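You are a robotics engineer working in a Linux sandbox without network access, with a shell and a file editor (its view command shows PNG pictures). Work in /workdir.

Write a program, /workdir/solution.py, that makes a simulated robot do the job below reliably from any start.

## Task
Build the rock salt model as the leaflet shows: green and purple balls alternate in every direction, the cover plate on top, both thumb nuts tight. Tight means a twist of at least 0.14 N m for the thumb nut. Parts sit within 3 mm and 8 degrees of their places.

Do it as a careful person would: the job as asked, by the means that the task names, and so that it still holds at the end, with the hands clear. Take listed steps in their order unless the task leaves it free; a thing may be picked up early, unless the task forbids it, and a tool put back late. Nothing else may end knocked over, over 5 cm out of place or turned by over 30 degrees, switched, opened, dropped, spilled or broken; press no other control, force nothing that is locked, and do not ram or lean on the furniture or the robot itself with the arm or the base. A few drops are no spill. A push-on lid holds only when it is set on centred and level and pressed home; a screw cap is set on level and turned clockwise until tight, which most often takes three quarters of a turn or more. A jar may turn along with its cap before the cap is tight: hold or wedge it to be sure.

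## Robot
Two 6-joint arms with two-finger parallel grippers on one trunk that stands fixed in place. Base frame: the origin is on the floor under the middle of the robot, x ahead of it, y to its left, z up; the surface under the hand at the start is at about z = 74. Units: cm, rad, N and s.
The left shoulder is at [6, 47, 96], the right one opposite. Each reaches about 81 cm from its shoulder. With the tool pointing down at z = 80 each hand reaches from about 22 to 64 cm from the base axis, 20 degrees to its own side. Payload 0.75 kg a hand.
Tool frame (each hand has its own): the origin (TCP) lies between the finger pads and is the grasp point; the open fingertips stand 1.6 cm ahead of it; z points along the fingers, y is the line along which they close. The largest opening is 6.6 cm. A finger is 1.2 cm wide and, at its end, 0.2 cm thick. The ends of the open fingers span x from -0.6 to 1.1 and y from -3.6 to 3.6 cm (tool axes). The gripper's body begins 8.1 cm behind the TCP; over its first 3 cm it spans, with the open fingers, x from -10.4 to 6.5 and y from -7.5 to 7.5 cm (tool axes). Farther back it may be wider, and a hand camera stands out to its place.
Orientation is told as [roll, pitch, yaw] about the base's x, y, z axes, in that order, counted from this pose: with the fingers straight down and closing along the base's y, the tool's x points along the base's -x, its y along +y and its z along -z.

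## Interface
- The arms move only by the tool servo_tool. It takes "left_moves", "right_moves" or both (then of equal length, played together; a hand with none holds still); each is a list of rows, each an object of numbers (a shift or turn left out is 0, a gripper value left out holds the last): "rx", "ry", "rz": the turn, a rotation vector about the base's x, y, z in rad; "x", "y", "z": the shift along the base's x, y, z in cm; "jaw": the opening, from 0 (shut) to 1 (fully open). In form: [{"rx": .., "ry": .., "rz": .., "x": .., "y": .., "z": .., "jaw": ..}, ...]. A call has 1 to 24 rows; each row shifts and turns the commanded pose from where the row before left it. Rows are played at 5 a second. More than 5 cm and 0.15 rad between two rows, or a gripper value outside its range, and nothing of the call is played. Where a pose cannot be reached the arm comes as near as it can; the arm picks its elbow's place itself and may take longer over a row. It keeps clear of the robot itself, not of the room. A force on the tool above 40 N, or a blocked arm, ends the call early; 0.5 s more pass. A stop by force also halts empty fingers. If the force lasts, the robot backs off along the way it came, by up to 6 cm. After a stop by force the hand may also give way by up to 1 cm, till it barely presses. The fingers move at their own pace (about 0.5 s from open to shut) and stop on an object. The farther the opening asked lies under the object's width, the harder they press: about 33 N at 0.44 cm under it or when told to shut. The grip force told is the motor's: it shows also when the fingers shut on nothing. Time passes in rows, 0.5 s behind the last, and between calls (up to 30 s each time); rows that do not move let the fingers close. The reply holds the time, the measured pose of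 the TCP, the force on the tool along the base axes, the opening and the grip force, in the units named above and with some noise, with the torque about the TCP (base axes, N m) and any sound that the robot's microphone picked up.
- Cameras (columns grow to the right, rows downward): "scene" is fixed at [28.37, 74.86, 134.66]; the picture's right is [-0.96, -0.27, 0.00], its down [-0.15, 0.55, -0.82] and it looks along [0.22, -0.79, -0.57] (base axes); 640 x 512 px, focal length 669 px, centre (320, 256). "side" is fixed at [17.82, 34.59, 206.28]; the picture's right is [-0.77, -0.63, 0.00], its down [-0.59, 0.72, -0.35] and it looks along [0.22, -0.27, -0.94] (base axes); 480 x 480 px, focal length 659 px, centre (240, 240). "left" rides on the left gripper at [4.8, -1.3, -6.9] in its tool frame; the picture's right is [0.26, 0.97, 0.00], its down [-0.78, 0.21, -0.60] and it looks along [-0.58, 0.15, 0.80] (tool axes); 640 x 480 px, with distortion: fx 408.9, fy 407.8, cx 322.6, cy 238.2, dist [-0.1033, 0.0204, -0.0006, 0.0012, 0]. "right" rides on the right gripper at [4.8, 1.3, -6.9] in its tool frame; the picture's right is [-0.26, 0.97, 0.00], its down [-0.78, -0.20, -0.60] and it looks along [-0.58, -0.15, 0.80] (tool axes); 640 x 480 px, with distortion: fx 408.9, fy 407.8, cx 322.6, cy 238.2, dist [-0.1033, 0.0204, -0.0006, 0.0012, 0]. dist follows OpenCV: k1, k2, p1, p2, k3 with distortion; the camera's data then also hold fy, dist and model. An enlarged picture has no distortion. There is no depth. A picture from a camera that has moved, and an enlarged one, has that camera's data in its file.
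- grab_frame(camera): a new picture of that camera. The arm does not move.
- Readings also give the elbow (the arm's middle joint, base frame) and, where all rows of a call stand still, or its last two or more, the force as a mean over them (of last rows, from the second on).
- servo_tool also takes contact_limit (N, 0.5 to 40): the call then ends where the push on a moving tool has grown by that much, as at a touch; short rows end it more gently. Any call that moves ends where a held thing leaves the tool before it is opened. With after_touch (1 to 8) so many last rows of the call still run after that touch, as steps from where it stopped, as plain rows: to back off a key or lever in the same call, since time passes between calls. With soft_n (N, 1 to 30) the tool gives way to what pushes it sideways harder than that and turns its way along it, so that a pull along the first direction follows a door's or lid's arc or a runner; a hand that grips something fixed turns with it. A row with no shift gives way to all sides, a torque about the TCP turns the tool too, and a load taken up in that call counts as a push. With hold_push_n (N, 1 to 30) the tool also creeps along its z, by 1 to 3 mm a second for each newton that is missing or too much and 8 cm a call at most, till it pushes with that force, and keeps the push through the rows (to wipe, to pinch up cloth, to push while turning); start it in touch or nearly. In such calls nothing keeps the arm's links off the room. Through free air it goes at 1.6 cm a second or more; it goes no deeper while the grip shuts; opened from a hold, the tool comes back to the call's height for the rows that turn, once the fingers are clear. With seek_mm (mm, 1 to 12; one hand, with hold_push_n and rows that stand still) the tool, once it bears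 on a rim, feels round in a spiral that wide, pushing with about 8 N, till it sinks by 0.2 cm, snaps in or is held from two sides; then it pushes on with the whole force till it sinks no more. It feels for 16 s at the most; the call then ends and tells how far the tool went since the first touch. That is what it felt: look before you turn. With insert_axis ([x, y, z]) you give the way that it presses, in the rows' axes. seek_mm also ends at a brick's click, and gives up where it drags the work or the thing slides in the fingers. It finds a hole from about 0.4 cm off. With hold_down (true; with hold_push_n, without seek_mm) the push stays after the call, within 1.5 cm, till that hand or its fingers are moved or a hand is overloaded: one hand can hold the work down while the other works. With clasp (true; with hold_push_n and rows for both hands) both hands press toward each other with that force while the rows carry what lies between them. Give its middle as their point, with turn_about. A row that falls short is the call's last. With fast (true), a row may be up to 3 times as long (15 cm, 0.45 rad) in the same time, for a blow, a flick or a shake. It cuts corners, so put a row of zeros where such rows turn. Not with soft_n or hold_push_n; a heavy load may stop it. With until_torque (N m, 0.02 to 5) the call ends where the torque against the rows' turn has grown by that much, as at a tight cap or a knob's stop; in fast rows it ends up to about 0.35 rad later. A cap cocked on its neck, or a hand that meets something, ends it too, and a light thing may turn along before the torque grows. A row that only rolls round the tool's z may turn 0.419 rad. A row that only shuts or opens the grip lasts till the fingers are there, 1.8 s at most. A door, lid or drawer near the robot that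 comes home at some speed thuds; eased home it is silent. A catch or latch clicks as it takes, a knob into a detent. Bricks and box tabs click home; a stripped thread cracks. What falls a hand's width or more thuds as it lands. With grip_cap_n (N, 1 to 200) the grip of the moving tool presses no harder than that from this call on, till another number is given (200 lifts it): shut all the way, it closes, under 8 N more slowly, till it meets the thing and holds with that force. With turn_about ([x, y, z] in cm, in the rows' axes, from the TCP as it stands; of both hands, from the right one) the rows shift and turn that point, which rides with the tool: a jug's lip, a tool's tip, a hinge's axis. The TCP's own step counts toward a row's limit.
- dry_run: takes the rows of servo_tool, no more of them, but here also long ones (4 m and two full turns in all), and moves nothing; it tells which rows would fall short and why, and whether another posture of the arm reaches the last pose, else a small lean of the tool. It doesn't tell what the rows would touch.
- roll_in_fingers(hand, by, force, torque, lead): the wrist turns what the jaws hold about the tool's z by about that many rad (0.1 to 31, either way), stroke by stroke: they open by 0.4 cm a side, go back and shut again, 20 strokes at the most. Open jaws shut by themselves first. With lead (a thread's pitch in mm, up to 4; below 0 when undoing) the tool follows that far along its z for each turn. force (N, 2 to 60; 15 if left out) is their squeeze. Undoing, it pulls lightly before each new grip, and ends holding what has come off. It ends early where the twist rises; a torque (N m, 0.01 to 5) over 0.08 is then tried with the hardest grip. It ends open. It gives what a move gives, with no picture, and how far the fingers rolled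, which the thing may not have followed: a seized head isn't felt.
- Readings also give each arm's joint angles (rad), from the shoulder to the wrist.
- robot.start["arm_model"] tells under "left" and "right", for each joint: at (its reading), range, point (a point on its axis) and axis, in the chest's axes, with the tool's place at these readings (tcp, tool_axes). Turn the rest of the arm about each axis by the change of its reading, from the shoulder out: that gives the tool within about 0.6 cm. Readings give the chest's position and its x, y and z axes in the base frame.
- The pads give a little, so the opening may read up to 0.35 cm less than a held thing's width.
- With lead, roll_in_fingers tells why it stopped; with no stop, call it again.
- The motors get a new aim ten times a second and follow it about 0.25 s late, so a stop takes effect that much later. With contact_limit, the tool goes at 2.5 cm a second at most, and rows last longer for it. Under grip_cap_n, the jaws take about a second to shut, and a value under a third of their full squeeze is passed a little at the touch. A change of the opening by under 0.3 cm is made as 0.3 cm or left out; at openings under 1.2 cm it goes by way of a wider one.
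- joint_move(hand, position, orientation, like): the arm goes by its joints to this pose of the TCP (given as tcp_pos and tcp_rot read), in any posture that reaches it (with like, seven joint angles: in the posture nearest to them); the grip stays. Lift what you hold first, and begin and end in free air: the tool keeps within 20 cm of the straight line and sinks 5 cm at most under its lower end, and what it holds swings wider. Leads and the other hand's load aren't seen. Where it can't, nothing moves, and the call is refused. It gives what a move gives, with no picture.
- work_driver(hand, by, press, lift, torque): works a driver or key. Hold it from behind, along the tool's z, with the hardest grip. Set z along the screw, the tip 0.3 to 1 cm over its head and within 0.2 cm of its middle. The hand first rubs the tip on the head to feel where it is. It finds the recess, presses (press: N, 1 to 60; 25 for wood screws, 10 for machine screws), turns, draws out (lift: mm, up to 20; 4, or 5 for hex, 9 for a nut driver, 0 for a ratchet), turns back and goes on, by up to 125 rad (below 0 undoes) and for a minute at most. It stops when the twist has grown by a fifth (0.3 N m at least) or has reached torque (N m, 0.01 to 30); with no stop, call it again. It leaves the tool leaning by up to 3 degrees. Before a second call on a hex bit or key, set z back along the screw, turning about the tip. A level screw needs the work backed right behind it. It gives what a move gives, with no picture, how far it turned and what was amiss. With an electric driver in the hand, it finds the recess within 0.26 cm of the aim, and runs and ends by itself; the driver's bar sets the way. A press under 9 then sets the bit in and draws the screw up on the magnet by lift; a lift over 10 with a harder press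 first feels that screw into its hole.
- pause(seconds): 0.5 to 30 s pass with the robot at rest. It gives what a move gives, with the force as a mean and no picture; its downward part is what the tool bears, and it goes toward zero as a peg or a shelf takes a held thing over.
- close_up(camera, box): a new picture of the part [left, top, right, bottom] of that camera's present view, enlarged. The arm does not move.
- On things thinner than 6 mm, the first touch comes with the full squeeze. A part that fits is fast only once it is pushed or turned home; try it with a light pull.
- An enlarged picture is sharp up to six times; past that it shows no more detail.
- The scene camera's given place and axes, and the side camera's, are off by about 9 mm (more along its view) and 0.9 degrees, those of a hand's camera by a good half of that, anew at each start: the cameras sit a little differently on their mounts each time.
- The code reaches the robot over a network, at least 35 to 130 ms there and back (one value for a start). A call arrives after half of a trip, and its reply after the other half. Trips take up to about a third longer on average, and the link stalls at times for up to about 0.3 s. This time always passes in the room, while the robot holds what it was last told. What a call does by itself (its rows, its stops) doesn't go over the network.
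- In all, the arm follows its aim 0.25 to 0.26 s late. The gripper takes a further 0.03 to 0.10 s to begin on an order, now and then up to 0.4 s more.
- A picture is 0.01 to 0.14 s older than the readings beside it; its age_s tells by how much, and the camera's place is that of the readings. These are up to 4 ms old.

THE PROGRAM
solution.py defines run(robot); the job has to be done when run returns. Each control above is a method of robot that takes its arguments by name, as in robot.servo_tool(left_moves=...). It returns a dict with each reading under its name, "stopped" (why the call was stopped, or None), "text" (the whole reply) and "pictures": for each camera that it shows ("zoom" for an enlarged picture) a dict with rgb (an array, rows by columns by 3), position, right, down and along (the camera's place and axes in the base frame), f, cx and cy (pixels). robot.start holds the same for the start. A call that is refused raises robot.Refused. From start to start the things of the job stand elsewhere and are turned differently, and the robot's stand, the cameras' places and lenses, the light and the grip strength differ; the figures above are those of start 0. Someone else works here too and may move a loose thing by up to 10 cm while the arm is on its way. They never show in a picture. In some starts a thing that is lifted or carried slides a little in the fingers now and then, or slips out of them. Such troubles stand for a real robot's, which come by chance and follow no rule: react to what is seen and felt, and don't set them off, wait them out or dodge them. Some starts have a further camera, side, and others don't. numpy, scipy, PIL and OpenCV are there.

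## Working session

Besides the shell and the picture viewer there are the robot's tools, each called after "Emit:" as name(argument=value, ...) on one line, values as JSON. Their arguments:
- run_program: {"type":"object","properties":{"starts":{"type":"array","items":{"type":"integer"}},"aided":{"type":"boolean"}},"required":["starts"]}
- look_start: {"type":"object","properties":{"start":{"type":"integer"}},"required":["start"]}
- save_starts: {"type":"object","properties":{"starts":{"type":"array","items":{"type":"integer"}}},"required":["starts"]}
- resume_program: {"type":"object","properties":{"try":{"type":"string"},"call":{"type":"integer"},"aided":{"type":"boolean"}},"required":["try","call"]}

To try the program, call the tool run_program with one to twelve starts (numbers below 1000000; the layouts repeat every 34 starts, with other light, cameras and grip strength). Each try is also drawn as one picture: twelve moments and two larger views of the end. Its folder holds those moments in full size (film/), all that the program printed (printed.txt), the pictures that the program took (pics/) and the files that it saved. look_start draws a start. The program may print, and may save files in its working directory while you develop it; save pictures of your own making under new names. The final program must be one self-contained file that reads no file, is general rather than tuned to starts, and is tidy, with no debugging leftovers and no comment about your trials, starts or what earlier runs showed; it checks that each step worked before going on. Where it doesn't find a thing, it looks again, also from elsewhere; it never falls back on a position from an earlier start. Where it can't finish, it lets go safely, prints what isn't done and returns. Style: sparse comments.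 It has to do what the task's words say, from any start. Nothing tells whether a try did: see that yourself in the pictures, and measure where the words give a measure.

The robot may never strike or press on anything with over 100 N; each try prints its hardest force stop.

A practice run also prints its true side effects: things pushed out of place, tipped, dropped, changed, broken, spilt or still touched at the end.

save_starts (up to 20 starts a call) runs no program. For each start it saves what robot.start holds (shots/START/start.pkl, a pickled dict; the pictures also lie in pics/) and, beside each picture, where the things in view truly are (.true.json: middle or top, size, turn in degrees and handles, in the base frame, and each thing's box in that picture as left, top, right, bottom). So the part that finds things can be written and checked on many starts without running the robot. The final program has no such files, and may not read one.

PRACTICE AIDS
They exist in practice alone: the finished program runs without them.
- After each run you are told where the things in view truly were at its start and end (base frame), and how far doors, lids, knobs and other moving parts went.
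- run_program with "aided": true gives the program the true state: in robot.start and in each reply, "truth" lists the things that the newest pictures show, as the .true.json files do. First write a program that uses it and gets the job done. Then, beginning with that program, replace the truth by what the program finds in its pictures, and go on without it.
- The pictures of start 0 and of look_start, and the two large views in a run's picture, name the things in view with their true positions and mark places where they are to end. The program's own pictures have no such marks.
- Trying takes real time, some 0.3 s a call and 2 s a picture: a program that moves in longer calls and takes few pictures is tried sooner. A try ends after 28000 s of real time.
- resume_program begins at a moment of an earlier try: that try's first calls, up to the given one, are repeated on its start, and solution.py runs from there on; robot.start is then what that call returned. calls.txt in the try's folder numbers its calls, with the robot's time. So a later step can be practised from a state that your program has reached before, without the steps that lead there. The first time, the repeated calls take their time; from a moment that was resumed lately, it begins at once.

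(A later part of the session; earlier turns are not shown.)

```bash
cd /workdir; cat dev/vis.py; cat dev/b.py; cat dev/c.py; cat dev/lib0.py
```

```text
from scipy.ndimage import map_coordinates
from scipy.optimize import least_squares
RAD={'green':2.05,'purple':1.2}
def unit(v):
    v=np.asarray(v,float);return v/np.linalg.norm(v,axis=-1,keepdims=True)
class View:
    def __init__(s,pic):
        s.rgb=np.asarray(pic['rgb']);s.h,s.w=s.rgb.shape[:2]
        s.K=np.array([[pic['f'],0,pic['cx']],[0,pic.get('fy',pic['f']),pic['cy']],[0,0,1.]]);s.f=pic['f']
        s.K[:2,2]-=PIXOFF
        s.dist=np.array(pic.get('dist',np.zeros(5)),float)
        s.p=np.array(pic['position'],float);s.R=Ro.from_matrix(np.c_[pic['right'],pic['down'],pic['along']]).as_matrix()
        s.img=s.rgb.astype(np.float32)
    def rays(s,uv):
        x=cv2.undistortPointsIter(np.asarray(uv,float).reshape(-1,1,2),s.K,s.dist,None,None,(3,20,1e-7)).reshape(-1,2)
        return unit(np.c_[x,np.ones(len(x))])
    def pix(s,P):
        P=np.asarray(P,float);z=np.maximum(P[...,2],1e-3);x=P[...,0]/z;y=P[...,1]/z
        k1,k2,p1,p2,k3=s.dist;r=np.minimum(x*x+y*y,2.);g=1+r*(k1+r*(k2+r*k3))
        u=x*g+2*p1*x*y+p2*(r+2*x*x);v=y*g+p1*(r+2*y*y)+2*p2*x*y
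        return np.stack([s.K[0,0]*u+s.K[0,2],s.K[1,1]*v+s.K[1,2]],-1)
    def sample(s,uv,img=None):
        img=s.img if img is None else img
        m=np.asarray(uv,np.float32);sh=m.shape[:-1];m=m.reshape(-1,sh[-1],2)
        return cv2.remap(img,m[...,0].copy(),m[...,1].copy(),cv2.INTER_LINEAR,borderMode=cv2.BORDER_REPLICATE).reshape(sh+img.shape[2:])
    def inside(s,uv,m=2):
        return (uv[...,0]>m)&(uv[...,1]>m)&(uv[...,0]<s.w-1-m)&(uv[...,1]<s.h-1-m)
PIXOFF=0.5
def colour_mask(v,kind):
    im=cv2.GaussianBlur(v.img,(0,0),1.0);r,g,b=im[...,0],im[...,1],im[...,2]
    if kind=='green': return ((g-np.maximum(r,b))/(g+12)>.2)&((g-r)/(g+12)>.36)
    return ((b-g)/(b+12)>.27)&((r-g)/(b+12)>.06)&(b>r)
def cone(rays):
    n=np.linalg.lstsq(rays,np.ones(len(rays)),rcond=None)[0];k=np.linalg.norm(n)
    return n/k,np.arccos(min(1/k,1))
def ring(c,a,n=72):
    e1=unit(np.cross(c,[0,1,0]));e2=np.cross(c,e1);t=np.arange(n)*2*np.pi/n
    a=np.asarray(a)[...,None,None]
    return np.cos(a)*c+np.sin(a)*(np.cos(t)[:,None]*e1+np.sin(t)[:,None]*e2)
def refine_ball(v,c,a,mask,reach=3.):
    for reach in (reach,2.):
        off=np.arange(-reach-1,reach+1.01,.5)
        rr=ring(c,a+off/v.f,120);uv=v.pix(rr);pr=v.sample(uv)
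        g=np.linalg.norm(pr[2:]-pr[:-2],axis=-1);k=np.clip(g.argmax(0),1,len(g)-2);i=np.arange(120)
        w=np.maximum(g-.6*g[k,i],0)*(np.abs(np.arange(len(g))[:,None]-k)<=4);o=(w*off[1:-1,None]).sum(0)/(w.sum(0)+1e-9)
        inner=v.sample(v.pix(ring(c,a-(3+.06*a*v.f)/v.f,120))[None],mask.astype(np.float32))[0]>.5
        ok=v.inside(uv[0])&v.inside(uv[-1])&inner&(g[k,i]>5)&(np.abs(o)<reach-.3)
        if ok.sum()<25: return None
        pts=unit(rr[len(off)//2]+(rr[-1]-rr[0])*(o/(off[-1]-off[0]))[:,None])
        use=ok
        for tol in (1.5,.8,.5):
            c,a=cone(pts[use]);e=(np.arccos(pts@c)-a)*v.f;use=ok&(np.abs(e)<max(tol,.004*a*v.f))
            if use.sum()<25: return None
    return c,a,use.mean()
def find_balls(v,kind,rmin=5):
    mask=colour_mask(v,kind);rng=np.random.default_rng(0);out=[]
    for con in cv2.findContours(mask.astype(np.uint8),cv2.RETR_EXTERNAL,cv2.CHAIN_APPROX_NONE)[0]:
        uv=con[:,0].astype(float);uv=uv[v.inside(uv,1)]
        if len(uv)<4*rmin: continue
        rays=v.rays(uv)
        for _ in range(4):
            if len(rays)<4*rmin: break
            i=rng.integers(0,len(rays),200);sp=rng.integers(5,max(6,len(rays)//3),200)
            t=rays[(i[:,None]+sp[:,None]*np.arange(3))%len(rays)]
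            n=unit(np.cross(t[:,1]-t[:,0],t[:,2]-t[:,0])+1e-12);n*=np.sign(n[:,2:]);a=np.arccos(np.clip((n*t[:,0]).sum(1),-1,1))
            inl=np.abs(np.arccos(np.clip(n@rays.T,-1,1))-a[:,None])*v.f<1.+.008*np.minimum(a,.3)[:,None]*v.f
            sc=inl.sum(1)*((a*v.f>rmin)&(a<.45)&(inl.sum(1)>1.6*a*v.f));k=sc.argmax()
            if sc[k]<3*rmin: break
            c,a=cone(rays[inl[k]]);rays=rays[np.arccos(np.clip(rays@c,-1,1))>a+3/v.f]
            r=refine_ball(v,c,a+.5/v.f,mask)
            if r and r[2]>.35: out.append(r)
    return [(c*RAD[kind]/np.sin(a),q) for c,a,q in out]
import numpy as np, cv2, time, pickle
from scipy.spatial.transform import Rotation as Ro
R0=np.diag([-1.,1,-1])
SH={'left':np.array([6,47,96.]),'right':np.array([6,-47,96.])}
def ori(az,tilt):
    z=np.array([np.sin(tilt)*np.cos(az),np.sin(tilt)*np.sin(az),-np.cos(tilt)]);y=np.array([-np.sin(az),np.cos(az),0])
    return np.c_[np.cross(y,z),y,z]
def rad(h,p): return np.arctan2(p[1]-SH[h][1],p[0]-SH[h][0])
D=np.pi/180
class Bot:
    def __init__(s,robot):
        s.robot=robot;s.r=robot.start;s.log=[]
    def pose(s,h):
        return np.array(s.r[h+'_tcp_pos']),Ro.from_euler('xyz',s.r[h+'_tcp_rot']).as_matrix()@R0
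    def rows(s,d,w,step=3,jaw=None):
        n=int(max(1,np.ceil(np.linalg.norm(d)/step),np.ceil(np.linalg.norm(w)/.13)))
        row=dict(zip(['x','y','z','rx','ry','rz'],map(float,np.r_[d,w]/n)))
        if jaw is not None: row['jaw']=jaw
        return [row]*n
    def rel(s,h,d,w=(0,0,0),step=3,jaw=None,tail=0,say=True,**kw):
        rows=s.rows(np.array(d,float),np.array(w,float),step,jaw)+[{'x':0.}]*tail
        for i in range(0,len(rows),24):
            s.r=r=s.robot.servo_tool(**{h+'_moves':rows[i:i+24]},**kw)
            if r['stopped']: break
        if say: print('rel',h,np.round(d,2),'->',r[h+'_tcp_pos'],r[h+'_tcp_rot'],r[h+'_contact_force'],r[h+'_finger_gap'],r['stopped'],r['time_s'])
        return r
    def go(s,h,p,R=None,n=1,**kw):
        for i in range(n):
            p0,Ra=s.pose(h)
            w=np.zeros(3) if R is None else Ro.from_matrix(R@Ra.T).as_rotvec()
            r=s.rel(h,np.array(p)-p0,w,**kw)
        return r
    def pic(s,c):
        r=s.robot.grab_frame(camera=c)
        s.log.append((c,{k:v for k,v in s.r.items() if k!='pictures'},r))
        return r['pictures'][c]
    def zoom(s,c,box):
        r=s.robot.close_up(camera=c,box=[int(b) for b in box])
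        s.log.append((c+'z',{k:v for k,v in s.r.items() if k!='pictures'},r))
        return r['pictures']['zoom']
    def save(s): pickle.dump(s.log,open('log.pkl','wb'))
class Kin:
    def __init__(s,start,h):
        m=start['arm_model'][h];k=[0,1,3,4,5,6]
        C=np.array(start['chest axes']).T;c=np.array(start['chest position'])
        c=np.array([0,0,96.]);C=np.eye(3)
        s.at=np.array(m['at'])[k];s.ax=np.array(m['axis'])[k]@C.T;s.ax/=np.linalg.norm(s.ax,axis=1)[:,None]
        s.pt=np.array(m['point'])[k]@C.T+c;s.p=C@m['tcp']+c
        s.R=Ro.from_matrix(C@np.array(m['tool_axes']).T).as_matrix()
    def fk(s,q,jac=False):
        R=np.eye(3);t=np.zeros(3);A=[];P=[]
        for a,p,d in zip(s.ax,s.pt,np.array(q)-s.at):
            A.append(R@a);P.append(R@p+t)
            Q=Ro.from_rotvec(a*d).as_matrix()
            t=t+R@(p-Q@p);R=R@Q
        p=R@s.p+t;R=R@s.R
        if jac:
            A=np.array(A);return p,R,np.r_[np.cross(A,p-np.array(P)).T,A.T]
        return p,R
    def ik(s,p,R,q):
        q=np.array(q,float)
        for i in range(60):
            p0,Ra,J=s.fk(q,True)
            e=np.r_[p-p0,20*Ro.from_matrix(R@Ra.T).as_rotvec()];J[3:]*=20
            d=np.linalg.solve(J.T@J+1e-2*np.eye(6),J.T@e);q+=d*min(1,.3/(np.abs(d).max()+1e-12))
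            if np.abs(d).max()<1e-6:break
        return q
def jq(r,h): return np.array(r[h+'_joint angles'])[[0,1,3,4,5,6]]
from scipy.ndimage import map_coordinates
from scipy.optimize import least_squares
RAD={'green':2.05,'purple':1.2}
def unit(v):
    v=np.asarray(v,float);return v/np.linalg.norm(v,axis=-1,keepdims=True)
class View:
    def __init__(s,pic):
        s.rgb=np.asarray(pic['rgb']);s.h,s.w=s.rgb.shape[:2]
        s.K=np.array([[pic['f'],0,pic['cx']],[0,pic.get('fy',pic['f']),pic['cy']],[0,0,1.]]);s.f=pic['f']
        s.K[:2,2]-=PIXOFF
        s.dist=np.array(pic.get('dist',np.zeros(5)),float)
        s.p=np.array(pic['position'],float);s.R=Ro.from_matrix(np.c_[pic['right'],pic['down'],pic['along']]).as_matrix()
        s.img=s.rgb.astype(np.float32)
    def rays(s,uv):
        x=cv2.undistortPointsIter(np.asarray(uv,float).reshape(-1,1,2),s.K,s.dist,None,None,(3,20,1e-7)).reshape(-1,2)
        return unit(np.c_[x,np.ones(len(x))])
    def pix(s,P):
        P=np.asarray(P,float);z=np.maximum(P[...,2],1e-3);x=P[...,0]/z;y=P[...,1]/z
        k1,k2,p1,p2,k3=s.dist;r=np.minimum(x*x+y*y,2.);g=1+r*(k1+r*(k2+r*k3))
        u=x*g+2*p1*x*y+p2*(r+2*x*x);v=y*g+p1*(r+2*y*y)+2*p2*x*y
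        return np.stack([s.K[0,0]*u+s.K[0,2],s.K[1,1]*v+s.K[1,2]],-1)
    def sample(s,uv,img=None):
        img=s.img if img is None else img
        m=np.asarray(uv,np.float32);sh=m.shape[:-1];m=m.reshape(-1,sh[-1],2)
        return cv2.remap(img,m[...,0].copy(),m[...,1].copy(),cv2.INTER_LINEAR,borderMode=cv2.BORDER_REPLICATE).reshape(sh+img.shape[2:])
    def inside(s,uv,m=2):
        return (uv[...,0]>m)&(uv[...,1]>m)&(uv[...,0]<s.w-1-m)&(uv[...,1]<s.h-1-m)
PIXOFF=0.5
def colour_mask(v,kind):
    im=cv2.GaussianBlur(v.img,(0,0),1.0);r,g,b=im[...,0],im[...,1],im[...,2]
    if kind=='green': return ((g-np.maximum(r,b))/(g+12)>.2)&((g-r)/(g+12)>.36)
    return ((b-g)/(b+12)>.27)&((r-g)/(b+12)>.06)&(b>r)
def cone(rays):
    n=np.linalg.lstsq(rays,np.ones(len(rays)),rcond=None)[0];k=np.linalg.norm(n)
    return n/k,np.arccos(min(1/k,1))
def ring(c,a,n=72):
    e1=unit(np.cross(c,[0,1,0]));e2=np.cross(c,e1);t=np.arange(n)*2*np.pi/n
    a=np.asarray(a)[...,None,None]
    return np.cos(a)*c+np.sin(a)*(np.cos(t)[:,None]*e1+np.sin(t)[:,None]*e2)
def refine_ball(v,c,a,mask,reach=3.):
    for reach in (reach,2.):
        off=np.arange(-reach-1,reach+1.01,.5)
        rr=ring(c,a+off/v.f,120);uv=v.pix(rr);pr=v.sample(uv)
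        g=np.linalg.norm(pr[2:]-pr[:-2],axis=-1);k=np.clip(g.argmax(0),1,len(g)-2);i=np.arange(120)
        w=np.maximum(g-.6*g[k,i],0)*(np.abs(np.arange(len(g))[:,None]-k)<=4);o=(w*off[1:-1,None]).sum(0)/(w.sum(0)+1e-9)
        inner=v.sample(v.pix(ring(c,a-(3+.06*a*v.f)/v.f,120))[None],mask.astype(np.float32))[0]>.5
        ok=v.inside(uv[0])&v.inside(uv[-1])&inner&(g[k,i]>5)&(np.abs(o)<reach-.3)
        if ok.sum()<25: return None
        pts=unit(rr[len(off)//2]+(rr[-1]-rr[0])*(o/(off[-1]-off[0]))[:,None])
        use=ok
        for tol in (1.5,.8,.5):
            c,a=cone(pts[use]);e=(np.arccos(pts@c)-a)*v.f;use=ok&(np.abs(e)<max(tol,.004*a*v.f))
            if use.sum()<25: return None
    return c,a,use.mean()
def find_balls(v,kind,rmin=5):
    mask=colour_mask(v,kind);rng=np.random.default_rng(0);out=[]
    for con in cv2.findContours(mask.astype(np.uint8),cv2.RETR_EXTERNAL,cv2.CHAIN_APPROX_NONE)[0]:
        uv=con[:,0].astype(float);uv=uv[v.inside(uv,1)]
        if len(uv)<4*rmin: continue
        rays=v.rays(uv)
        for _ in range(4):
            if len(rays)<4*rmin: break
            i=rng.integers(0,len(rays),200);sp=rng.integers(5,max(6,len(rays)//3),200)
            t=rays[(i[:,None]+sp[:,None]*np.arange(3))%len(rays)]
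            n=unit(np.cross(t[:,1]-t[:,0],t[:,2]-t[:,0])+1e-12);n*=np.sign(n[:,2:]);a=np.arccos(np.clip((n*t[:,0]).sum(1),-1,1))
            inl=np.abs(np.arccos(np.clip(n@rays.T,-1,1))-a[:,None])*v.f<1.+.008*np.minimum(a,.3)[:,None]*v.f
            sc=inl.sum(1)*((a*v.f>rmin)&(a<.45)&(inl.sum(1)>1.6*a*v.f));k=sc.argmax()
            if sc[k]<3*rmin: break
            c,a=cone(rays[inl[k]]);rays=rays[np.arccos(np.clip(rays@c,-1,1))>a+3/v.f]
            r=refine_ball(v,c,a+.5/v.f,mask)
            if r and r[2]>.35: out.append(r)
    return [(c*RAD[kind]/np.sin(a),q) for c,a,q in out]
res=pickle.load(open('dev/cal.pkl','rb'))
np.set_printoptions(precision=2,suppress=True,linewidth=220)
for run in ('008_start2','008_start7','008_start13'):
  for h in('left','right'):
    S=[];prev=None
    for x in res:
        if x[0]!=run or x[1]!=h: continue
        _,_,rd,p,R,A,B,KK,m=x
        K=Kin({'arm_model':m,'chest axes':np.eye(3),'chest position':[0,0,96]},h)
        tcp=np.array(rd[h+'_tcp_pos']);Rr=Ro.from_euler('xyz',rd[h+'_tcp_rot']).as_matrix()@R0
        q=jq(rd,h);sg=np.zeros(6) if prev is None else np.tanh((q-prev)/.01);prev=q
        if len(A)==0 or not sg.any(): continue
        k=(np.linalg.norm(A,axis=1)<33)
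        _,_,J=K.fk(q,True)
        # gravity torque proxies: mass at wrist-ish point
        Jw=J[:3]+np.cross(J[3:].T,-12*Rr[:,2]).T
        tau=-Jw[2]/np.array([50,50,35,8,8,8])
        S.append((q,sg,J,tau,tcp,Rr,p,R,A[k],B[k],np.array(KK)[k]))
    mp=np.array([s[5].T@(s[6]-s[4]) for s in S]);
    print(run,h,'mount',mp.mean(0),mp.std(0))
    keys=sorted({tuple(b) for s in S for b in s[9]});idx={k:i for i,k in enumerate(keys)}
    def f(x,use,raw=False):
        o=x[:6];g=x[6:12]*use[0];bl=x[12:18]*use[1];cm=x[18:24];sc=x[24:26];base=x[26:32]*use[2];P=np.array(keys)+x[32:].reshape(-1,3);E=[];Z=[]
        for q,sg,J,tau,tcp,Rr,p,R,A,B,KK in S:
            t=J@(o+g*tau+bl*sg);t[:3]+=base[:3]+np.cross(base[3:],tcp-SH[h]);t[3:]+=base[3:]
            dR=Ro.from_rotvec(t[3:]).as_matrix()
            pc=tcp+t[:3]+dR@(p-tcp+Rr@cm[:3]);Rc=dR@R@Ro.from_rotvec(cm[3:]).as_matrix()
            L=(P[[idx[tuple(b)] for b in B]]-pc)@Rc
            E.append((unit(L)-unit(A))*409);rad=np.where(KK=='green',2.05,1.2)
            Z.append((rad*(1+np.where(KK=='green',sc[0],sc[1]))/np.linalg.norm(L,axis=1)-rad/np.linalg.norm(A,axis=1))*409)
        E=np.concatenate(E);Z=np.concatenate(Z)
        if raw: return E,Z
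        return np.r_[E.ravel()/1.,Z/.3,x[:18]/.05,x[18:21]/.5,x[21:24]/.02,x[24:26]/.05,x[26:29]/.5,x[29:32]/.01,x[32:]/.03]
    for use in((0,0,0),(1,0,0),(1,1,0),(1,1,1)):
        r=least_squares(f,np.zeros(32+3*len(keys)),args=(use,),loss='soft_l1');x=r.x;E,Z=f(x,use,True)
        print(' ',use,'px %.2f rad %.2f'%(np.median(np.linalg.norm(E,axis=1)),np.median(abs(Z))),'off',x[:6]/D,'grav',x[6:12]/D,'bl',x[12:18]/D,'cam',x[18:21],x[21:24]/D,'sc',x[24:26]*100,*(('base',x[26:29],x[29:32]/D) if use[2] else ()))
import numpy as np, cv2, time, pickle
from scipy.spatial.transform import Rotation as Ro
R0=np.diag([-1.,1,-1])
SH={'left':np.array([6,47,96.]),'right':np.array([6,-47,96.])}
def ori(az,tilt):
    z=np.array([np.sin(tilt)*np.cos(az),np.sin(tilt)*np.sin(az),-np.cos(tilt)]);y=np.array([-np.sin(az),np.cos(az),0])
    return np.c_[np.cross(y,z),y,z]
def rad(h,p): return np.arctan2(p[1]-SH[h][1],p[0]-SH[h][0])
D=np.pi/180
class Bot:
    def __init__(s,robot):
        s.robot=robot;s.r=robot.start;s.log=[]
    def pose(s,h):
        return np.array(s.r[h+'_tcp_pos']),Ro.from_euler('xyz',s.r[h+'_tcp_rot']).as_matrix()@R0
    def rows(s,d,w,step=3,jaw=None):
        n=int(max(1,np.ceil(np.linalg.norm(d)/step),np.ceil(np.linalg.norm(w)/.13)))
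        row=dict(zip(['x','y','z','rx','ry','rz'],map(float,np.r_[d,w]/n)))
        if jaw is not None: row['jaw']=jaw
        return [row]*n
    def rel(s,h,d,w=(0,0,0),step=3,jaw=None,tail=0,say=True,**kw):
        rows=s.rows(np.array(d,float),np.array(w,float),step,jaw)+[{'x':0.}]*tail
        for i in range(0,len(rows),24):
            s.r=r=s.robot.servo_tool(**{h+'_moves':rows[i:i+24]},**kw)
            if r['stopped']: break
        if say: print('rel',h,np.round(d,2),'->',r[h+'_tcp_pos'],r[h+'_tcp_rot'],r[h+'_contact_force'],r[h+'_finger_gap'],r['stopped'],r['time_s'])
        return r
    def go(s,h,p,R=None,n=1,**kw):
        for i in range(n):
            p0,Ra=s.pose(h)
            w=np.zeros(3) if R is None else Ro.from_matrix(R@Ra.T).as_rotvec()
            r=s.rel(h,np.array(p)-p0,w,**kw)
        return r
    def pic(s,c):
        r=s.robot.grab_frame(camera=c)
        s.log.append((c,{k:v for k,v in s.r.items() if k!='pictures'},r))
        return r['pictures'][c]
    def zoom(s,c,box):
        r=s.robot.close_up(camera=c,box=[int(b) for b in box])
        s.log.append((c+'z',{k:v for k,v in s.r.items() if k!='pictures'},r))
        return r['pictures']['zoom']
    def save(s): pickle.dump(s.log,open('log.pkl','wb'))
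class Kin:
    def __init__(s,start,h):
        m=start['arm_model'][h];k=[0,1,3,4,5,6]
        C=np.array(start['chest axes']).T;c=np.array(start['chest position'])
        c=np.array([0,0,96.]);C=np.eye(3)
        s.at=np.array(m['at'])[k];s.ax=np.array(m['axis'])[k]@C.T;s.ax/=np.linalg.norm(s.ax,axis=1)[:,None]
        s.pt=np.array(m['point'])[k]@C.T+c;s.p=C@m['tcp']+c
        s.R=Ro.from_matrix(C@np.array(m['tool_axes']).T).as_matrix()
    def fk(s,q,jac=False):
        R=np.eye(3);t=np.zeros(3);A=[];P=[]
        for a,p,d in zip(s.ax,s.pt,np.array(q)-s.at):
            A.append(R@a);P.append(R@p+t)
            Q=Ro.from_rotvec(a*d).as_matrix()
            t=t+R@(p-Q@p);R=R@Q
        p=R@s.p+t;R=R@s.R
        if jac:
            A=np.array(A);return p,R,np.r_[np.cross(A,p-np.array(P)).T,A.T]
        return p,R
    def ik(s,p,R,q):
        q=np.array(q,float)
        for i in range(60):
            p0,Ra,J=s.fk(q,True)
            e=np.r_[p-p0,20*Ro.from_matrix(R@Ra.T).as_rotvec()];J[3:]*=20
            d=np.linalg.solve(J.T@J+1e-2*np.eye(6),J.T@e);q+=d*min(1,.3/(np.abs(d).max()+1e-12))
            if np.abs(d).max()<1e-6:break
        return q
def jq(r,h): return np.array(r[h+'_joint angles'])[[0,1,3,4,5,6]]
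from scipy.ndimage import map_coordinates
from scipy.optimize import least_squares
RAD={'green':2.05,'purple':1.2}
def unit(v):
    v=np.asarray(v,float);return v/np.linalg.norm(v,axis=-1,keepdims=True)
class View:
    def __init__(s,pic):
        s.rgb=np.asarray(pic['rgb']);s.h,s.w=s.rgb.shape[:2]
        s.K=np.array([[pic['f'],0,pic['cx']],[0,pic.get('fy',pic['f']),pic['cy']],[0,0,1.]]);s.f=pic['f']
        s.K[:2,2]-=PIXOFF
        s.dist=np.array(pic.get('dist',np.zeros(5)),float)
        s.p=np.array(pic['position'],float);s.R=Ro.from_matrix(np.c_[pic['right'],pic['down'],pic['along']]).as_matrix()
        s.img=s.rgb.astype(np.float32)
    def rays(s,uv):
        x=cv2.undistortPointsIter(np.asarray(uv,float).reshape(-1,1,2),s.K,s.dist,None,None,(3,20,1e-7)).reshape(-1,2)
        return unit(np.c_[x,np.ones(len(x))])
    def pix(s,P):
        P=np.asarray(P,float);z=np.maximum(P[...,2],1e-3);x=P[...,0]/z;y=P[...,1]/z
        k1,k2,p1,p2,k3=s.dist;r=np.minimum(x*x+y*y,2.);g=1+r*(k1+r*(k2+r*k3))
        u=x*g+2*p1*x*y+p2*(r+2*x*x);v=y*g+p1*(r+2*y*y)+2*p2*x*y
        return np.stack([s.K[0,0]*u+s.K[0,2],s.K[1,1]*v+s.K[1,2]],-1)
    def sample(s,uv,img=None):
        img=s.img if img is None else img
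        m=np.asarray(uv,np.float32);sh=m.shape[:-1];m=m.reshape(-1,sh[-1],2)
        return cv2.remap(img,m[...,0].copy(),m[...,1].copy(),cv2.INTER_LINEAR,borderMode=cv2.BORDER_REPLICATE).reshape(sh+img.shape[2:])
    def inside(s,uv,m=2):
        return (uv[...,0]>m)&(uv[...,1]>m)&(uv[...,0]<s.w-1-m)&(uv[...,1]<s.h-1-m)
PIXOFF=0.5
def colour_mask(v,kind):
    im=cv2.GaussianBlur(v.img,(0,0),1.0);r,g,b=im[...,0],im[...,1],im[...,2]
    if kind=='green': return ((g-np.maximum(r,b))/(g+12)>.2)&((g-r)/(g+12)>.36)
    return ((b-g)/(b+12)>.27)&((r-g)/(b+12)>.06)&(b>r)
def cone(rays):
    n=np.linalg.lstsq(rays,np.ones(len(rays)),rcond=None)[0];k=np.linalg.norm(n)
    return n/k,np.arccos(min(1/k,1))
def ring(c,a,n=72):
    e1=unit(np.cross(c,[0,1,0]));e2=np.cross(c,e1);t=np.arange(n)*2*np.pi/n
    a=np.asarray(a)[...,None,None]
    return np.cos(a)*c+np.sin(a)*(np.cos(t)[:,None]*e1+np.sin(t)[:,None]*e2)
def refine_ball(v,c,a,mask,reach=3.):
    for reach in (reach,2.):
        off=np.arange(-reach-1,reach+1.01,.5)
        rr=ring(c,a+off/v.f,120);uv=v.pix(rr);pr=v.sample(uv)
        g=np.linalg.norm(pr[2:]-pr[:-2],axis=-1);k=np.clip(g.argmax(0),1,len(g)-2);i=np.arange(120)
        w=np.maximum(g-.6*g[k,i],0)*(np.abs(np.arange(len(g))[:,None]-k)<=4);o=(w*off[1:-1,None]).sum(0)/(w.sum(0)+1e-9)
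        inner=v.sample(v.pix(ring(c,a-(3+.06*a*v.f)/v.f,120))[None],mask.astype(np.float32))[0]>.5
        ok=v.inside(uv[0])&v.inside(uv[-1])&inner&(g[k,i]>5)&(np.abs(o)<reach-.3)
        if ok.sum()<25: return None
        pts=unit(rr[len(off)//2]+(rr[-1]-rr[0])*(o/(off[-1]-off[0]))[:,None])
        use=ok
        for tol in (1.5,.8,.5):
            c,a=cone(pts[use]);e=(np.arccos(pts@c)-a)*v.f;use=ok&(np.abs(e)<max(tol,.004*a*v.f))
            if use.sum()<25: return None
    return c,a,use.mean()
def find_balls(v,kind,rmin=5):
    mask=colour_mask(v,kind);rng=np.random.default_rng(0);out=[]
    for con in cv2.findContours(mask.astype(np.uint8),cv2.RETR_EXTERNAL,cv2.CHAIN_APPROX_NONE)[0]:
        uv=con[:,0].astype(float);uv=uv[v.inside(uv,1)]
        if len(uv)<4*rmin: continue
        rays=v.rays(uv)
        for _ in range(4):
            if len(rays)<4*rmin: break
            i=rng.integers(0,len(rays),200);sp=rng.integers(5,max(6,len(rays)//3),200)
            t=rays[(i[:,None]+sp[:,None]*np.arange(3))%len(rays)]
            n=unit(np.cross(t[:,1]-t[:,0],t[:,2]-t[:,0])+1e-12);n*=np.sign(n[:,2:]);a=np.arccos(np.clip((n*t[:,0]).sum(1),-1,1))
            inl=np.abs(np.arccos(np.clip(n@rays.T,-1,1))-a[:,None])*v.f<1.+.008*np.minimum(a,.3)[:,None]*v.f
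            sc=inl.sum(1)*((a*v.f>rmin)&(a<.45)&(inl.sum(1)>1.6*a*v.f));k=sc.argmax()
            if sc[k]<3*rmin: break
            c,a=cone(rays[inl[k]]);rays=rays[np.arccos(np.clip(rays@c,-1,1))>a+3/v.f]
            r=refine_ball(v,c,a+.5/v.f,mask)
            if r and r[2]>.35: out.append(r)
    return [(c*RAD[kind]/np.sin(a),q) for c,a,q in out]
import itertools
np.set_printoptions(precision=3,suppress=True,linewidth=220)
sets=pickle.load(open('dev/sets.pkl','rb'))
F0=np.array([[1.8,1.2,-2.],[.85,.2,1.6],[.85,0,1.6],[-.2,0,1.6],[-1.5,0,-2.]])
def fpts(F,gap):
    P=[];T=[]
    for sg in(1,-1):
        G=F*[1,sg,1]+[0,sg*gap/2,0]
        for a,b,n in((0,1,10),(2,3,6),(3,4,10)):
            t=np.linspace(.15,.85,n)[:,None];P.append(G[a]+(G[b]-G[a])*t);T.append(np.tile(unit(G[b]-G[a])*sg,(n,1)))
    return np.concatenate(P),np.concatenate(T)
def pj(v,m,cm,P,T):
    pc=m[0]+cm[:3];Rc=m[1]@Ro.from_rotvec(cm[3:]).as_matrix()
    u=v.pix((P-pc)@Rc);t=unit(v.pix((P+.01*T-pc)@Rc)-u);return u,np.c_[-t[:,1],t[:,0]]
def snap(v,u,n,W):
    off=np.arange(-W-1,W+1.01,.5);pr=np.log(v.sample(u+off[:,None,None]*n).mean(-1)+15)
    g=pr[2:]-pr[:-2];g=cv2.GaussianBlur(g,(1,5),1);k=g.argmax(0);i=np.arange(len(u))
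    pr=v.sample(u+off[:,None,None]*n).mean(-1);g2=pr[2:]-pr[:-2]
    w=np.maximum(g2-.5*g2[k,i],0)*(np.abs(np.arange(len(g))[:,None]-k)<=4);o=(w*off[1:-1,None]).sum(0)/(w.sum(0)+1e-9)
    return u+o[:,None]*n,g[k,i]
init={('2','left'):[-.12,.25,.15],('2','right'):[.3,-.72,-.15],('7','left'):[.45,-.59,-.93],('7','right'):[.07,.04,-.32],('13','left'):[.81,-.27,-.8],('13','right'):[0,-.06,-.1]}
X=[]
for z in sets:
    z['keys']=sorted({tuple(b) for s in z['S'] for b in s[7]});z['idx']=[[z['keys'].index(tuple(b)) for b in s[7]] for s in z['S']]
    x=np.zeros(18+3*len(z['keys']));x[12:15]=init[z['s'],z['h']];X.append(x)
def mkF(f):
    F=F0.copy();F[0,:2]+=f[:2];F[1]+=[f[2],f[3],f[4]];F[2]+=[f[2],0,f[4]];F[3]+=[f[5],0,f[6]];F[4,0]+=f[7];F[:,1]+=f[8];F[4,1]+=f[9];return F
def rs(z,x,f):
    o=x[:6];g=x[6:12];cm=x[12:18];P=np.array(z['keys'])+x[18:].reshape(-1,3);E=[]
    for (J,tau,tcp,Rr,p,R,A,B),ix in zip(z['S'],z['idx']):
        t=J@(o+g*tau);dR=Ro.from_rotvec(t[3:]).as_matrix()
        pc=tcp+t[:3]+dR@(p-tcp+Rr@cm[:3]);Rc=dR@R@Ro.from_rotvec(cm[3:]).as_matrix()
        E.append(((unit((P[ix]-pc)@Rc)-unit(A))*409).ravel()/.6)
    F=mkF(f);G=[]
    for (v,rd),(uo,n,ok) in zip(z['V'],z['E']):
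        u,_=pj(v,z['m'],cm,*fpts(F,rd[z['h']+'_finger_gap']));G.append(((u-uo)*n).sum(1)[ok]/1.)
    z['res']=np.concatenate(G)
    return np.r_[np.concatenate(E),z['res'],o/.04,g/np.array([1,20,10,5,5,1])*1e3,cm[:3]/.6,cm[3:]/.008,x[18:]/.03]
f=np.zeros(10)
from scipy.sparse import lil_matrix
for W in (22,12,6,3):
    for z,x in zip(sets,X):
        z['E']=[]
        for v,rd in z['V']:
            u,n=pj(v,z['m'],x[12:18],*fpts(mkF(f),rd[z['h']+'_finger_gap']));uo,g=snap(v,u,n,W);z['E'].append((uo,n,(g>.08)&v.inside(u)))
    ns=np.cumsum([10]+[len(x) for x in X]);ms=np.cumsum([0]+[len(rs(z,x,f)) for z,x in zip(sets,X)])
    sp=lil_matrix((ms[-1],ns[-1]));sp[:,:10]=1
    for i in range(6): sp[ms[i]:ms[i+1],ns[i]:ns[i+1]]=1
    y=np.r_[f,np.concatenate(X)]
    for it in range(4):
        f=y[:10];X=[y[ns[i]:ns[i+1]] for i in range(6)];J=np.zeros((ms[-1],ns[-1]));r=np.zeros(ms[-1])
        for i,z in enumerate(sets):
            r0=rs(z,X[i],f);r[ms[i]:ms[i+1]]=r0
            for k in range(10): d=np.zeros(10);d[k]=1e-5;J[ms[i]:ms[i+1],k]=(rs(z,X[i],f+d)-r0)/1e-5
            for k in range(len(X[i])): d=np.zeros(len(X[i]));d[k]=1e-5;J[ms[i]:ms[i+1],ns[i]+k]=(rs(z,X[i]+d,f)-r0)/1e-5
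        w=1/(1+(r/(W/3+1))**2);y=y-np.linalg.solve(J.T@(J*w[:,None])+1e-1*np.eye(len(y)),J.T@(w*r))
    f=y[:10];X=[y[ns[i]:ns[i+1]] for i in range(6)]
    print(W,mkF(f).round(3).tolist(),[np.median(abs(z['res'])).round(2) for z in sets])
ims=[]
for z,x in zip(sets,X):
    print(z['s'],z['h'],x[:6]/D,x[6:12]/D,x[12:15],x[15:18]/D,np.median(abs(rs(z,x,f)[:300]))*.6)
    v,rd=z['V'][2];im=(255*(v.img/255)**.55).astype(np.uint8)[:,:,::-1].copy()
    for u in pj(v,z['m'],x[12:18],*fpts(mkF(f),rd[z['h']+'_finger_gap']))[0]: cv2.circle(im,tuple(u.round().astype(int)),1,(0,0,255),-1)
    ims.append(im[100:340,100:540])
cv2.imwrite('dev/t.png',np.vstack([np.hstack(ims[:3]),np.hstack(ims[3:])]))
import numpy as np, cv2, time, pickle
from scipy.spatial.transform import Rotation as Ro
R0=np.diag([-1.,1,-1])
SH={'left':np.array([6,47,96.]),'right':np.array([6,-47,96.])}
def ori(az,tilt):
    z=np.array([np.sin(tilt)*np.cos(az),np.sin(tilt)*np.sin(az),-np.cos(tilt)]);y=np.array([-np.sin(az),np.cos(az),0])
    return np.c_[np.cross(y,z),y,z]
def rad(h,p): return np.arctan2(p[1]-SH[h][1],p[0]-SH[h][0])
D=np.pi/180
class Bot:
    def __init__(s,robot):
        s.robot=robot;s.r=robot.start;s.log=[]
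    def pose(s,h):
        return np.array(s.r[h+'_tcp_pos']),Ro.from_euler('xyz',s.r[h+'_tcp_rot']).as_matrix()@R0
    def rows(s,d,w,step=3,jaw=None):
        n=int(max(1,np.ceil(np.linalg.norm(d)/step),np.ceil(np.linalg.norm(w)/.13)))
        row=dict(zip(['x','y','z','rx','ry','rz'],map(float,np.r_[d,w]/n)))
        if jaw is not None: row['jaw']=jaw
        return [row]*n
    def rel(s,h,d,w=(0,0,0),step=3,jaw=None,tail=0,say=True,**kw):
        rows=s.rows(np.array(d,float),np.array(w,float),step,jaw)+[{'x':0.}]*tail
        for i in range(0,len(rows),24):
            s.r=r=s.robot.servo_tool(**{h+'_moves':rows[i:i+24]},**kw)
            if r['stopped']: break
        if say: print('rel',h,np.round(d,2),'->',r[h+'_tcp_pos'],r[h+'_tcp_rot'],r[h+'_contact_force'],r[h+'_finger_gap'],r['stopped'],r['time_s'])
        return r
    def go(s,h,p,R=None,n=1,**kw):
        for i in range(n):
            p0,Ra=s.pose(h)
            w=np.zeros(3) if R is None else Ro.from_matrix(R@Ra.T).as_rotvec()
            r=s.rel(h,np.array(p)-p0,w,**kw)
        return r
    def pic(s,c):
        r=s.robot.grab_frame(camera=c)
        s.log.append((c,{k:v for k,v in s.r.items() if k!='pictures'},r))
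        return r['pictures'][c]
    def zoom(s,c,box):
        r=s.robot.close_up(camera=c,box=[int(b) for b in box])
        s.log.append((c+'z',{k:v for k,v in s.r.items() if k!='pictures'},r))
        return r['pictures']['zoom']
    def save(s): pickle.dump(s.log,open('log.pkl','wb'))
```

View /workdir/start0/pics/000_scene.png

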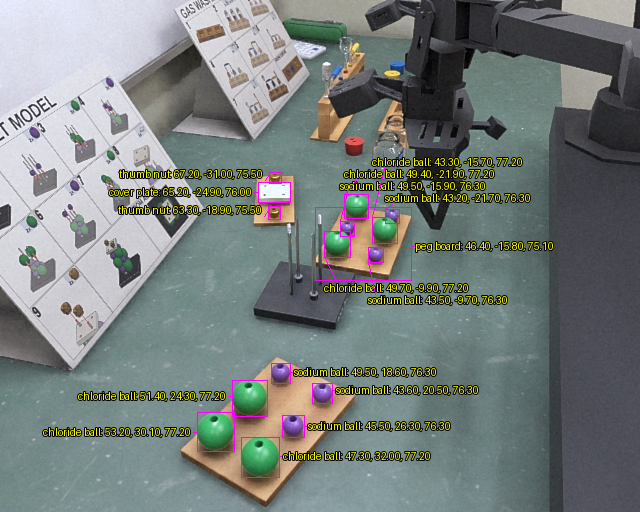

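```bash
cd /workdir; cat dev/tile.py; ls shots/3/pics; python3 dev/tile.py dev/t.png 4 shots/{1,4,8,11,15,20,24,29}/pics/000_right.png shots/{1,4,8,11}/pics/000_left.png; python3 -c "
import cv2;a=cv2.imread('dev/t.png');print(a.shape)"; ls runs/008_start2/pics | head -80 | tr '\n' ' '
```

```text
import cv2,numpy as np,sys
out=sys.argv[1]; n=int(sys.argv[2]); fs=sys.argv[3:]
ims=[]
for f in fs:
    im=cv2.imread(f); 
    s=min(640/im.shape[1],512/im.shape[0]); im=cv2.resize(im,None,fx=s,fy=s)
    c=np.zeros((512,640,3),np.uint8); c[:im.shape[0],:im.shape[1]]=im
    cv2.putText(c,f.split('/')[-1],(5,505),0,0.6,(0,0,255),2)
    ims.append(c)
while len(ims)%n: ims.append(ims[0]*0)
cv2.imwrite(out,np.vstack([np.hstack(ims[i:i+n]) for i in range(0,len(ims),n)]))
000_left.json
000_left.png
000_left.true.json
000_right.json
000_right.png
000_right.true.json
000_scene.json
000_scene.png
000_scene.true.json
000_side.json
000_side.png
000_side.true.json
(1536, 2560, 3)
000_left.json 000_left.png 000_right.json 000_right.png 000_scene.json 000_scene.png 000_side.json 000_side.png 001_left.json 001_left.png 003_left.json 003_left.png 005_left.json 005_left.png 008_left.json 008_left.png 010_left.json 010_left.png 012_left.json 012_left.png 014_left.json 014_left.png 016_left.json 016_left.png 019_left.json 019_left.png 021_left.json 021_left.png 023_left.json 023_left.png 025_left.json 025_left.png 028_left.json 028_left.png 030_left.json 030_left.png 032_left.json 032_left.png 034_left.json 034_left.png 037_left.json 037_left.png 039_left.json 039_left.png 041_left.json 041_left.png 044_left.json 044_left.png 046_left.json 046_left.png 048_left.json 048_left.png 050_left.json 050_left.png 053_left.json 053_left.png 055_left.json 055_left.png 057_left.json 057_left.png 059_left.json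 059_left.png 062_right.json 062_right.png 064_right.json 064_right.png 066_right.json 066_right.png 068_right.json 068_right.png 071_right.json 071_right.png 073_right.json 073_right.png 075_right.json 075_right.png 078_right.json 078_right.png 080_right.json 080_right.png 
```

View /workdir/dev/t.png

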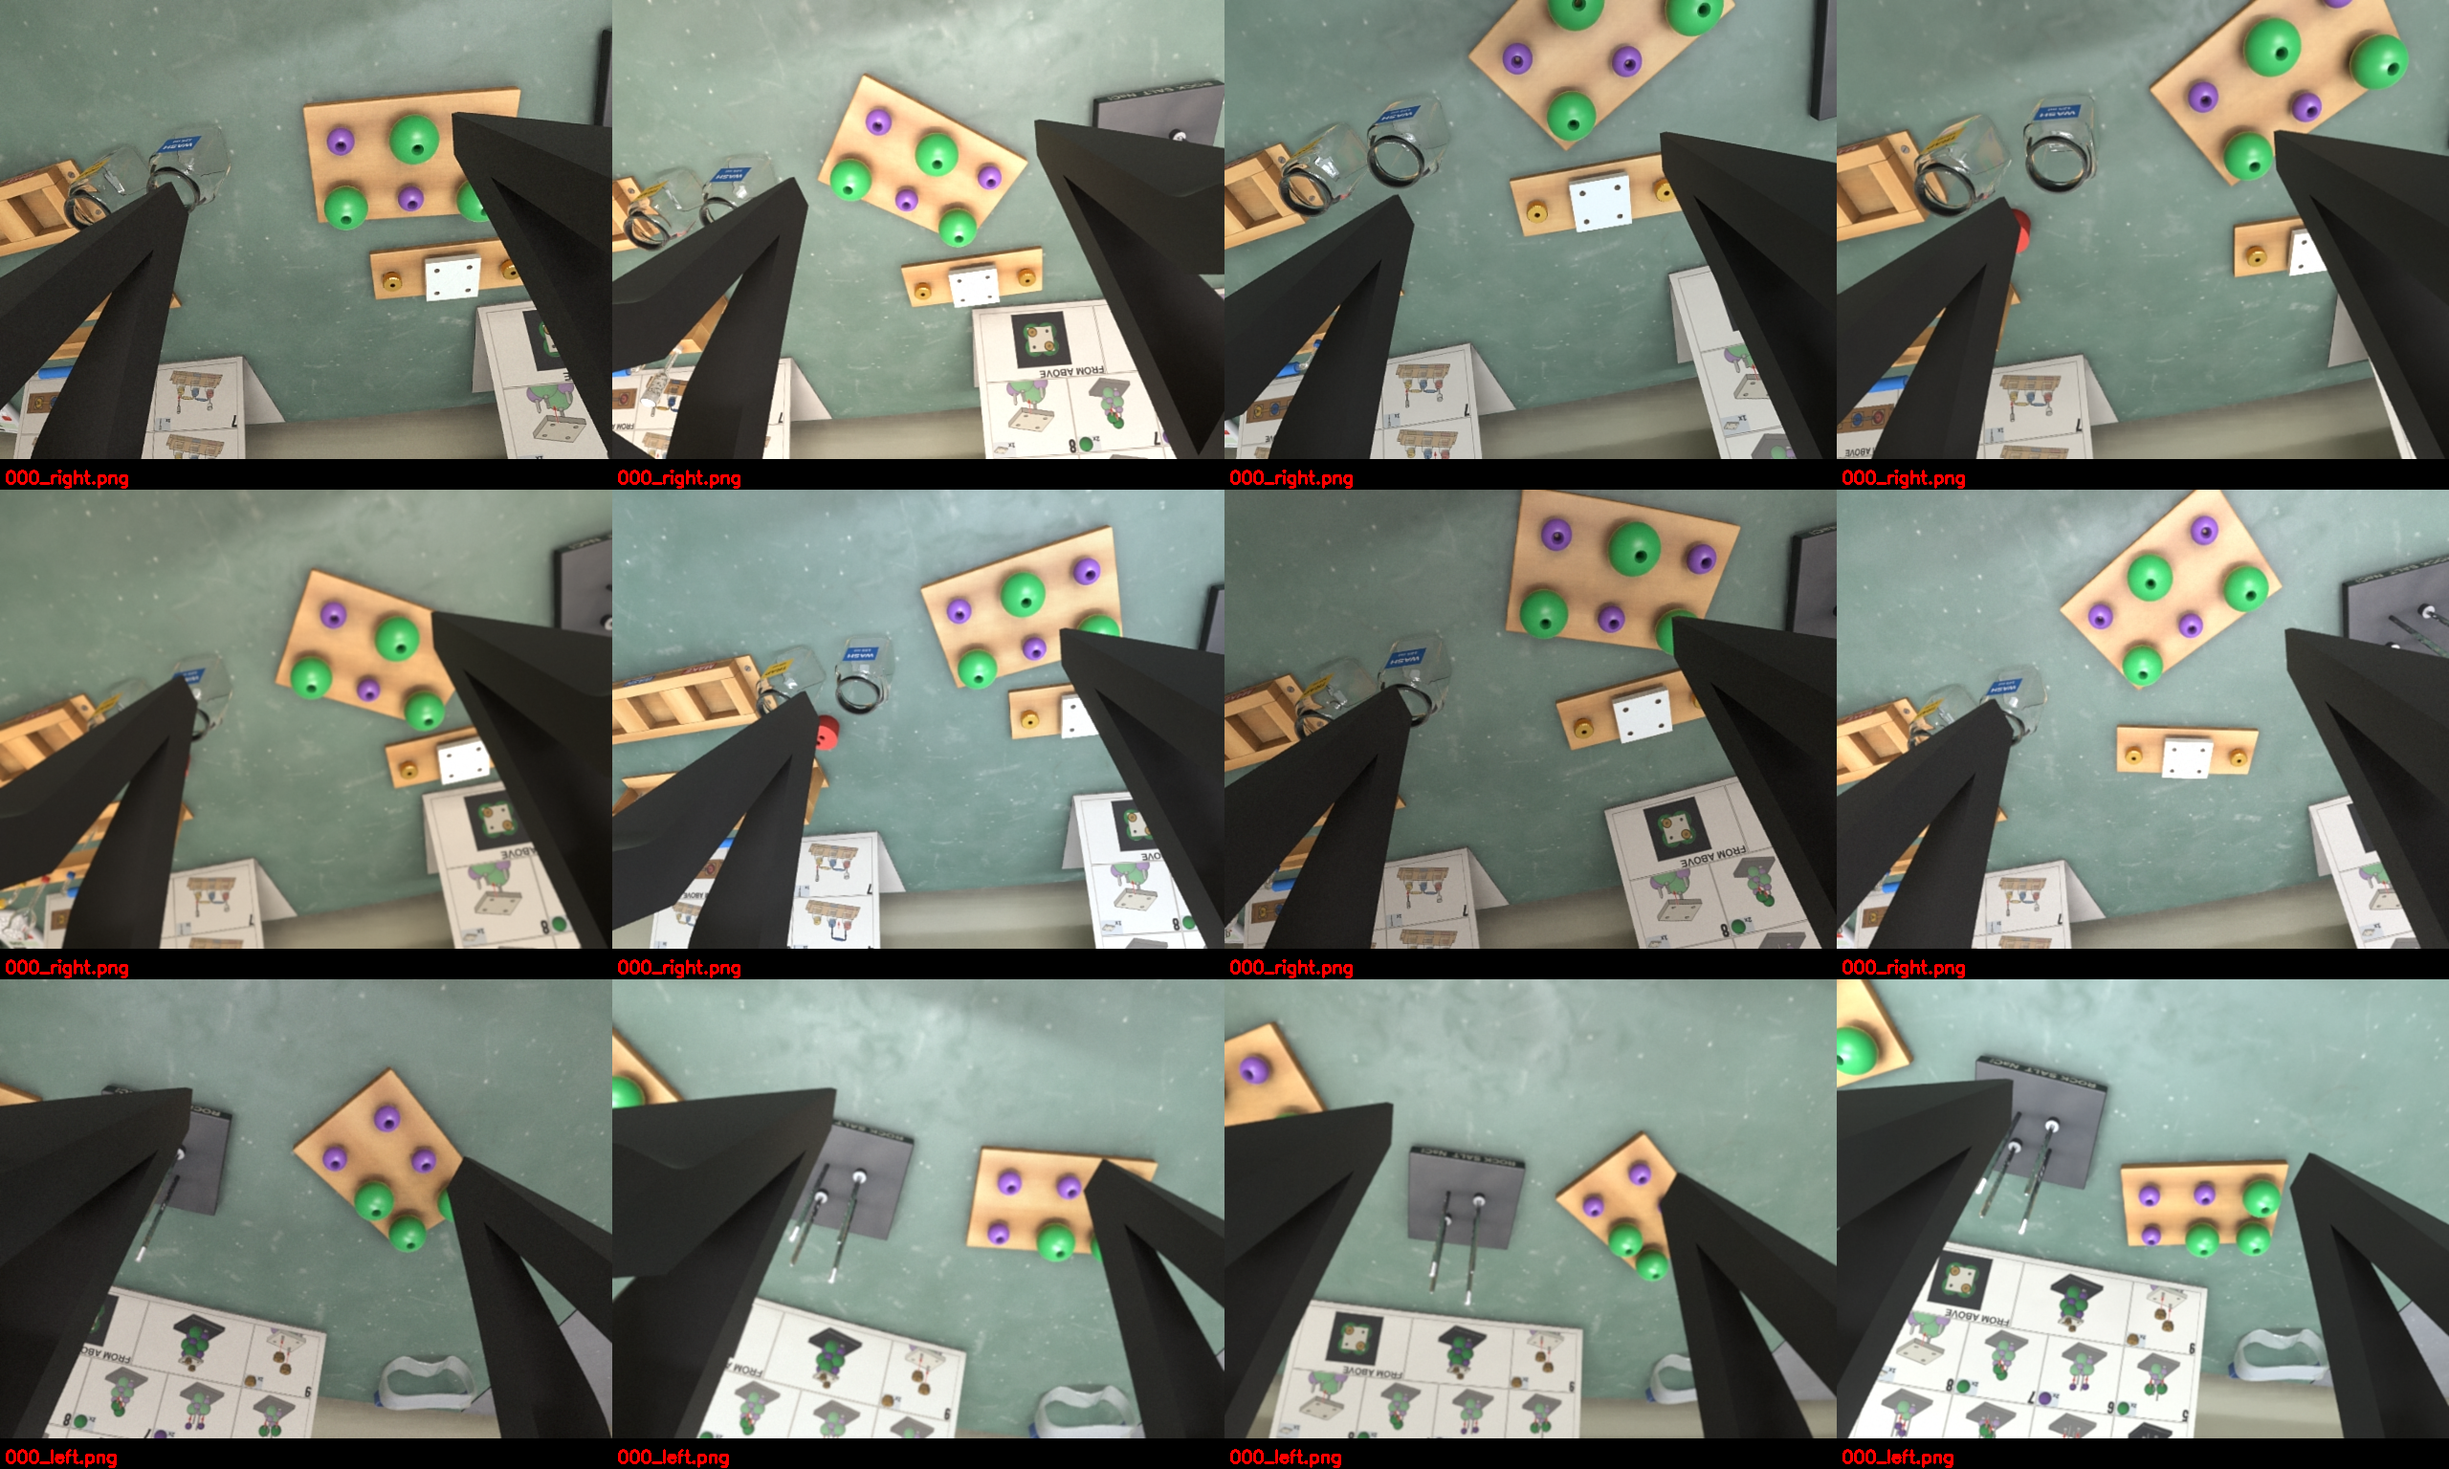

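```bash
cd /workdir; ls runs/007_start5/pics/*.png | tr '\n' ' '; python3 dev/tile.py dev/t.png 3 $(ls runs/007_start5/pics/*.png | tail -n +5 | head -12)
```

```text
runs/007_start5/pics/000_left.png runs/007_start5/pics/000_right.png runs/007_start5/pics/000_scene.png runs/007_start5/pics/000_side.png runs/007_start5/pics/004_left.png runs/007_start5/pics/005_zoom.png runs/007_start5/pics/009_left.png runs/007_start5/pics/010_zoom.png runs/007_start5/pics/013_left.png runs/007_start5/pics/014_zoom.png runs/007_start5/pics/019_left.png runs/007_start5/pics/020_zoom.png runs/007_start5/pics/023_left.png runs/007_start5/pics/024_zoom.png runs/007_start5/pics/029_right.png runs/007_start5/pics/030_zoom.png runs/007_start5/pics/034_right.png runs/007_start5/pics/035_zoom.png runs/007_start5/pics/039_right.png runs/007_start5/pics/040_zoom.png runs/007_start5/pics/044_right.png runs/007_start5/pics/045_zoom.png 
```

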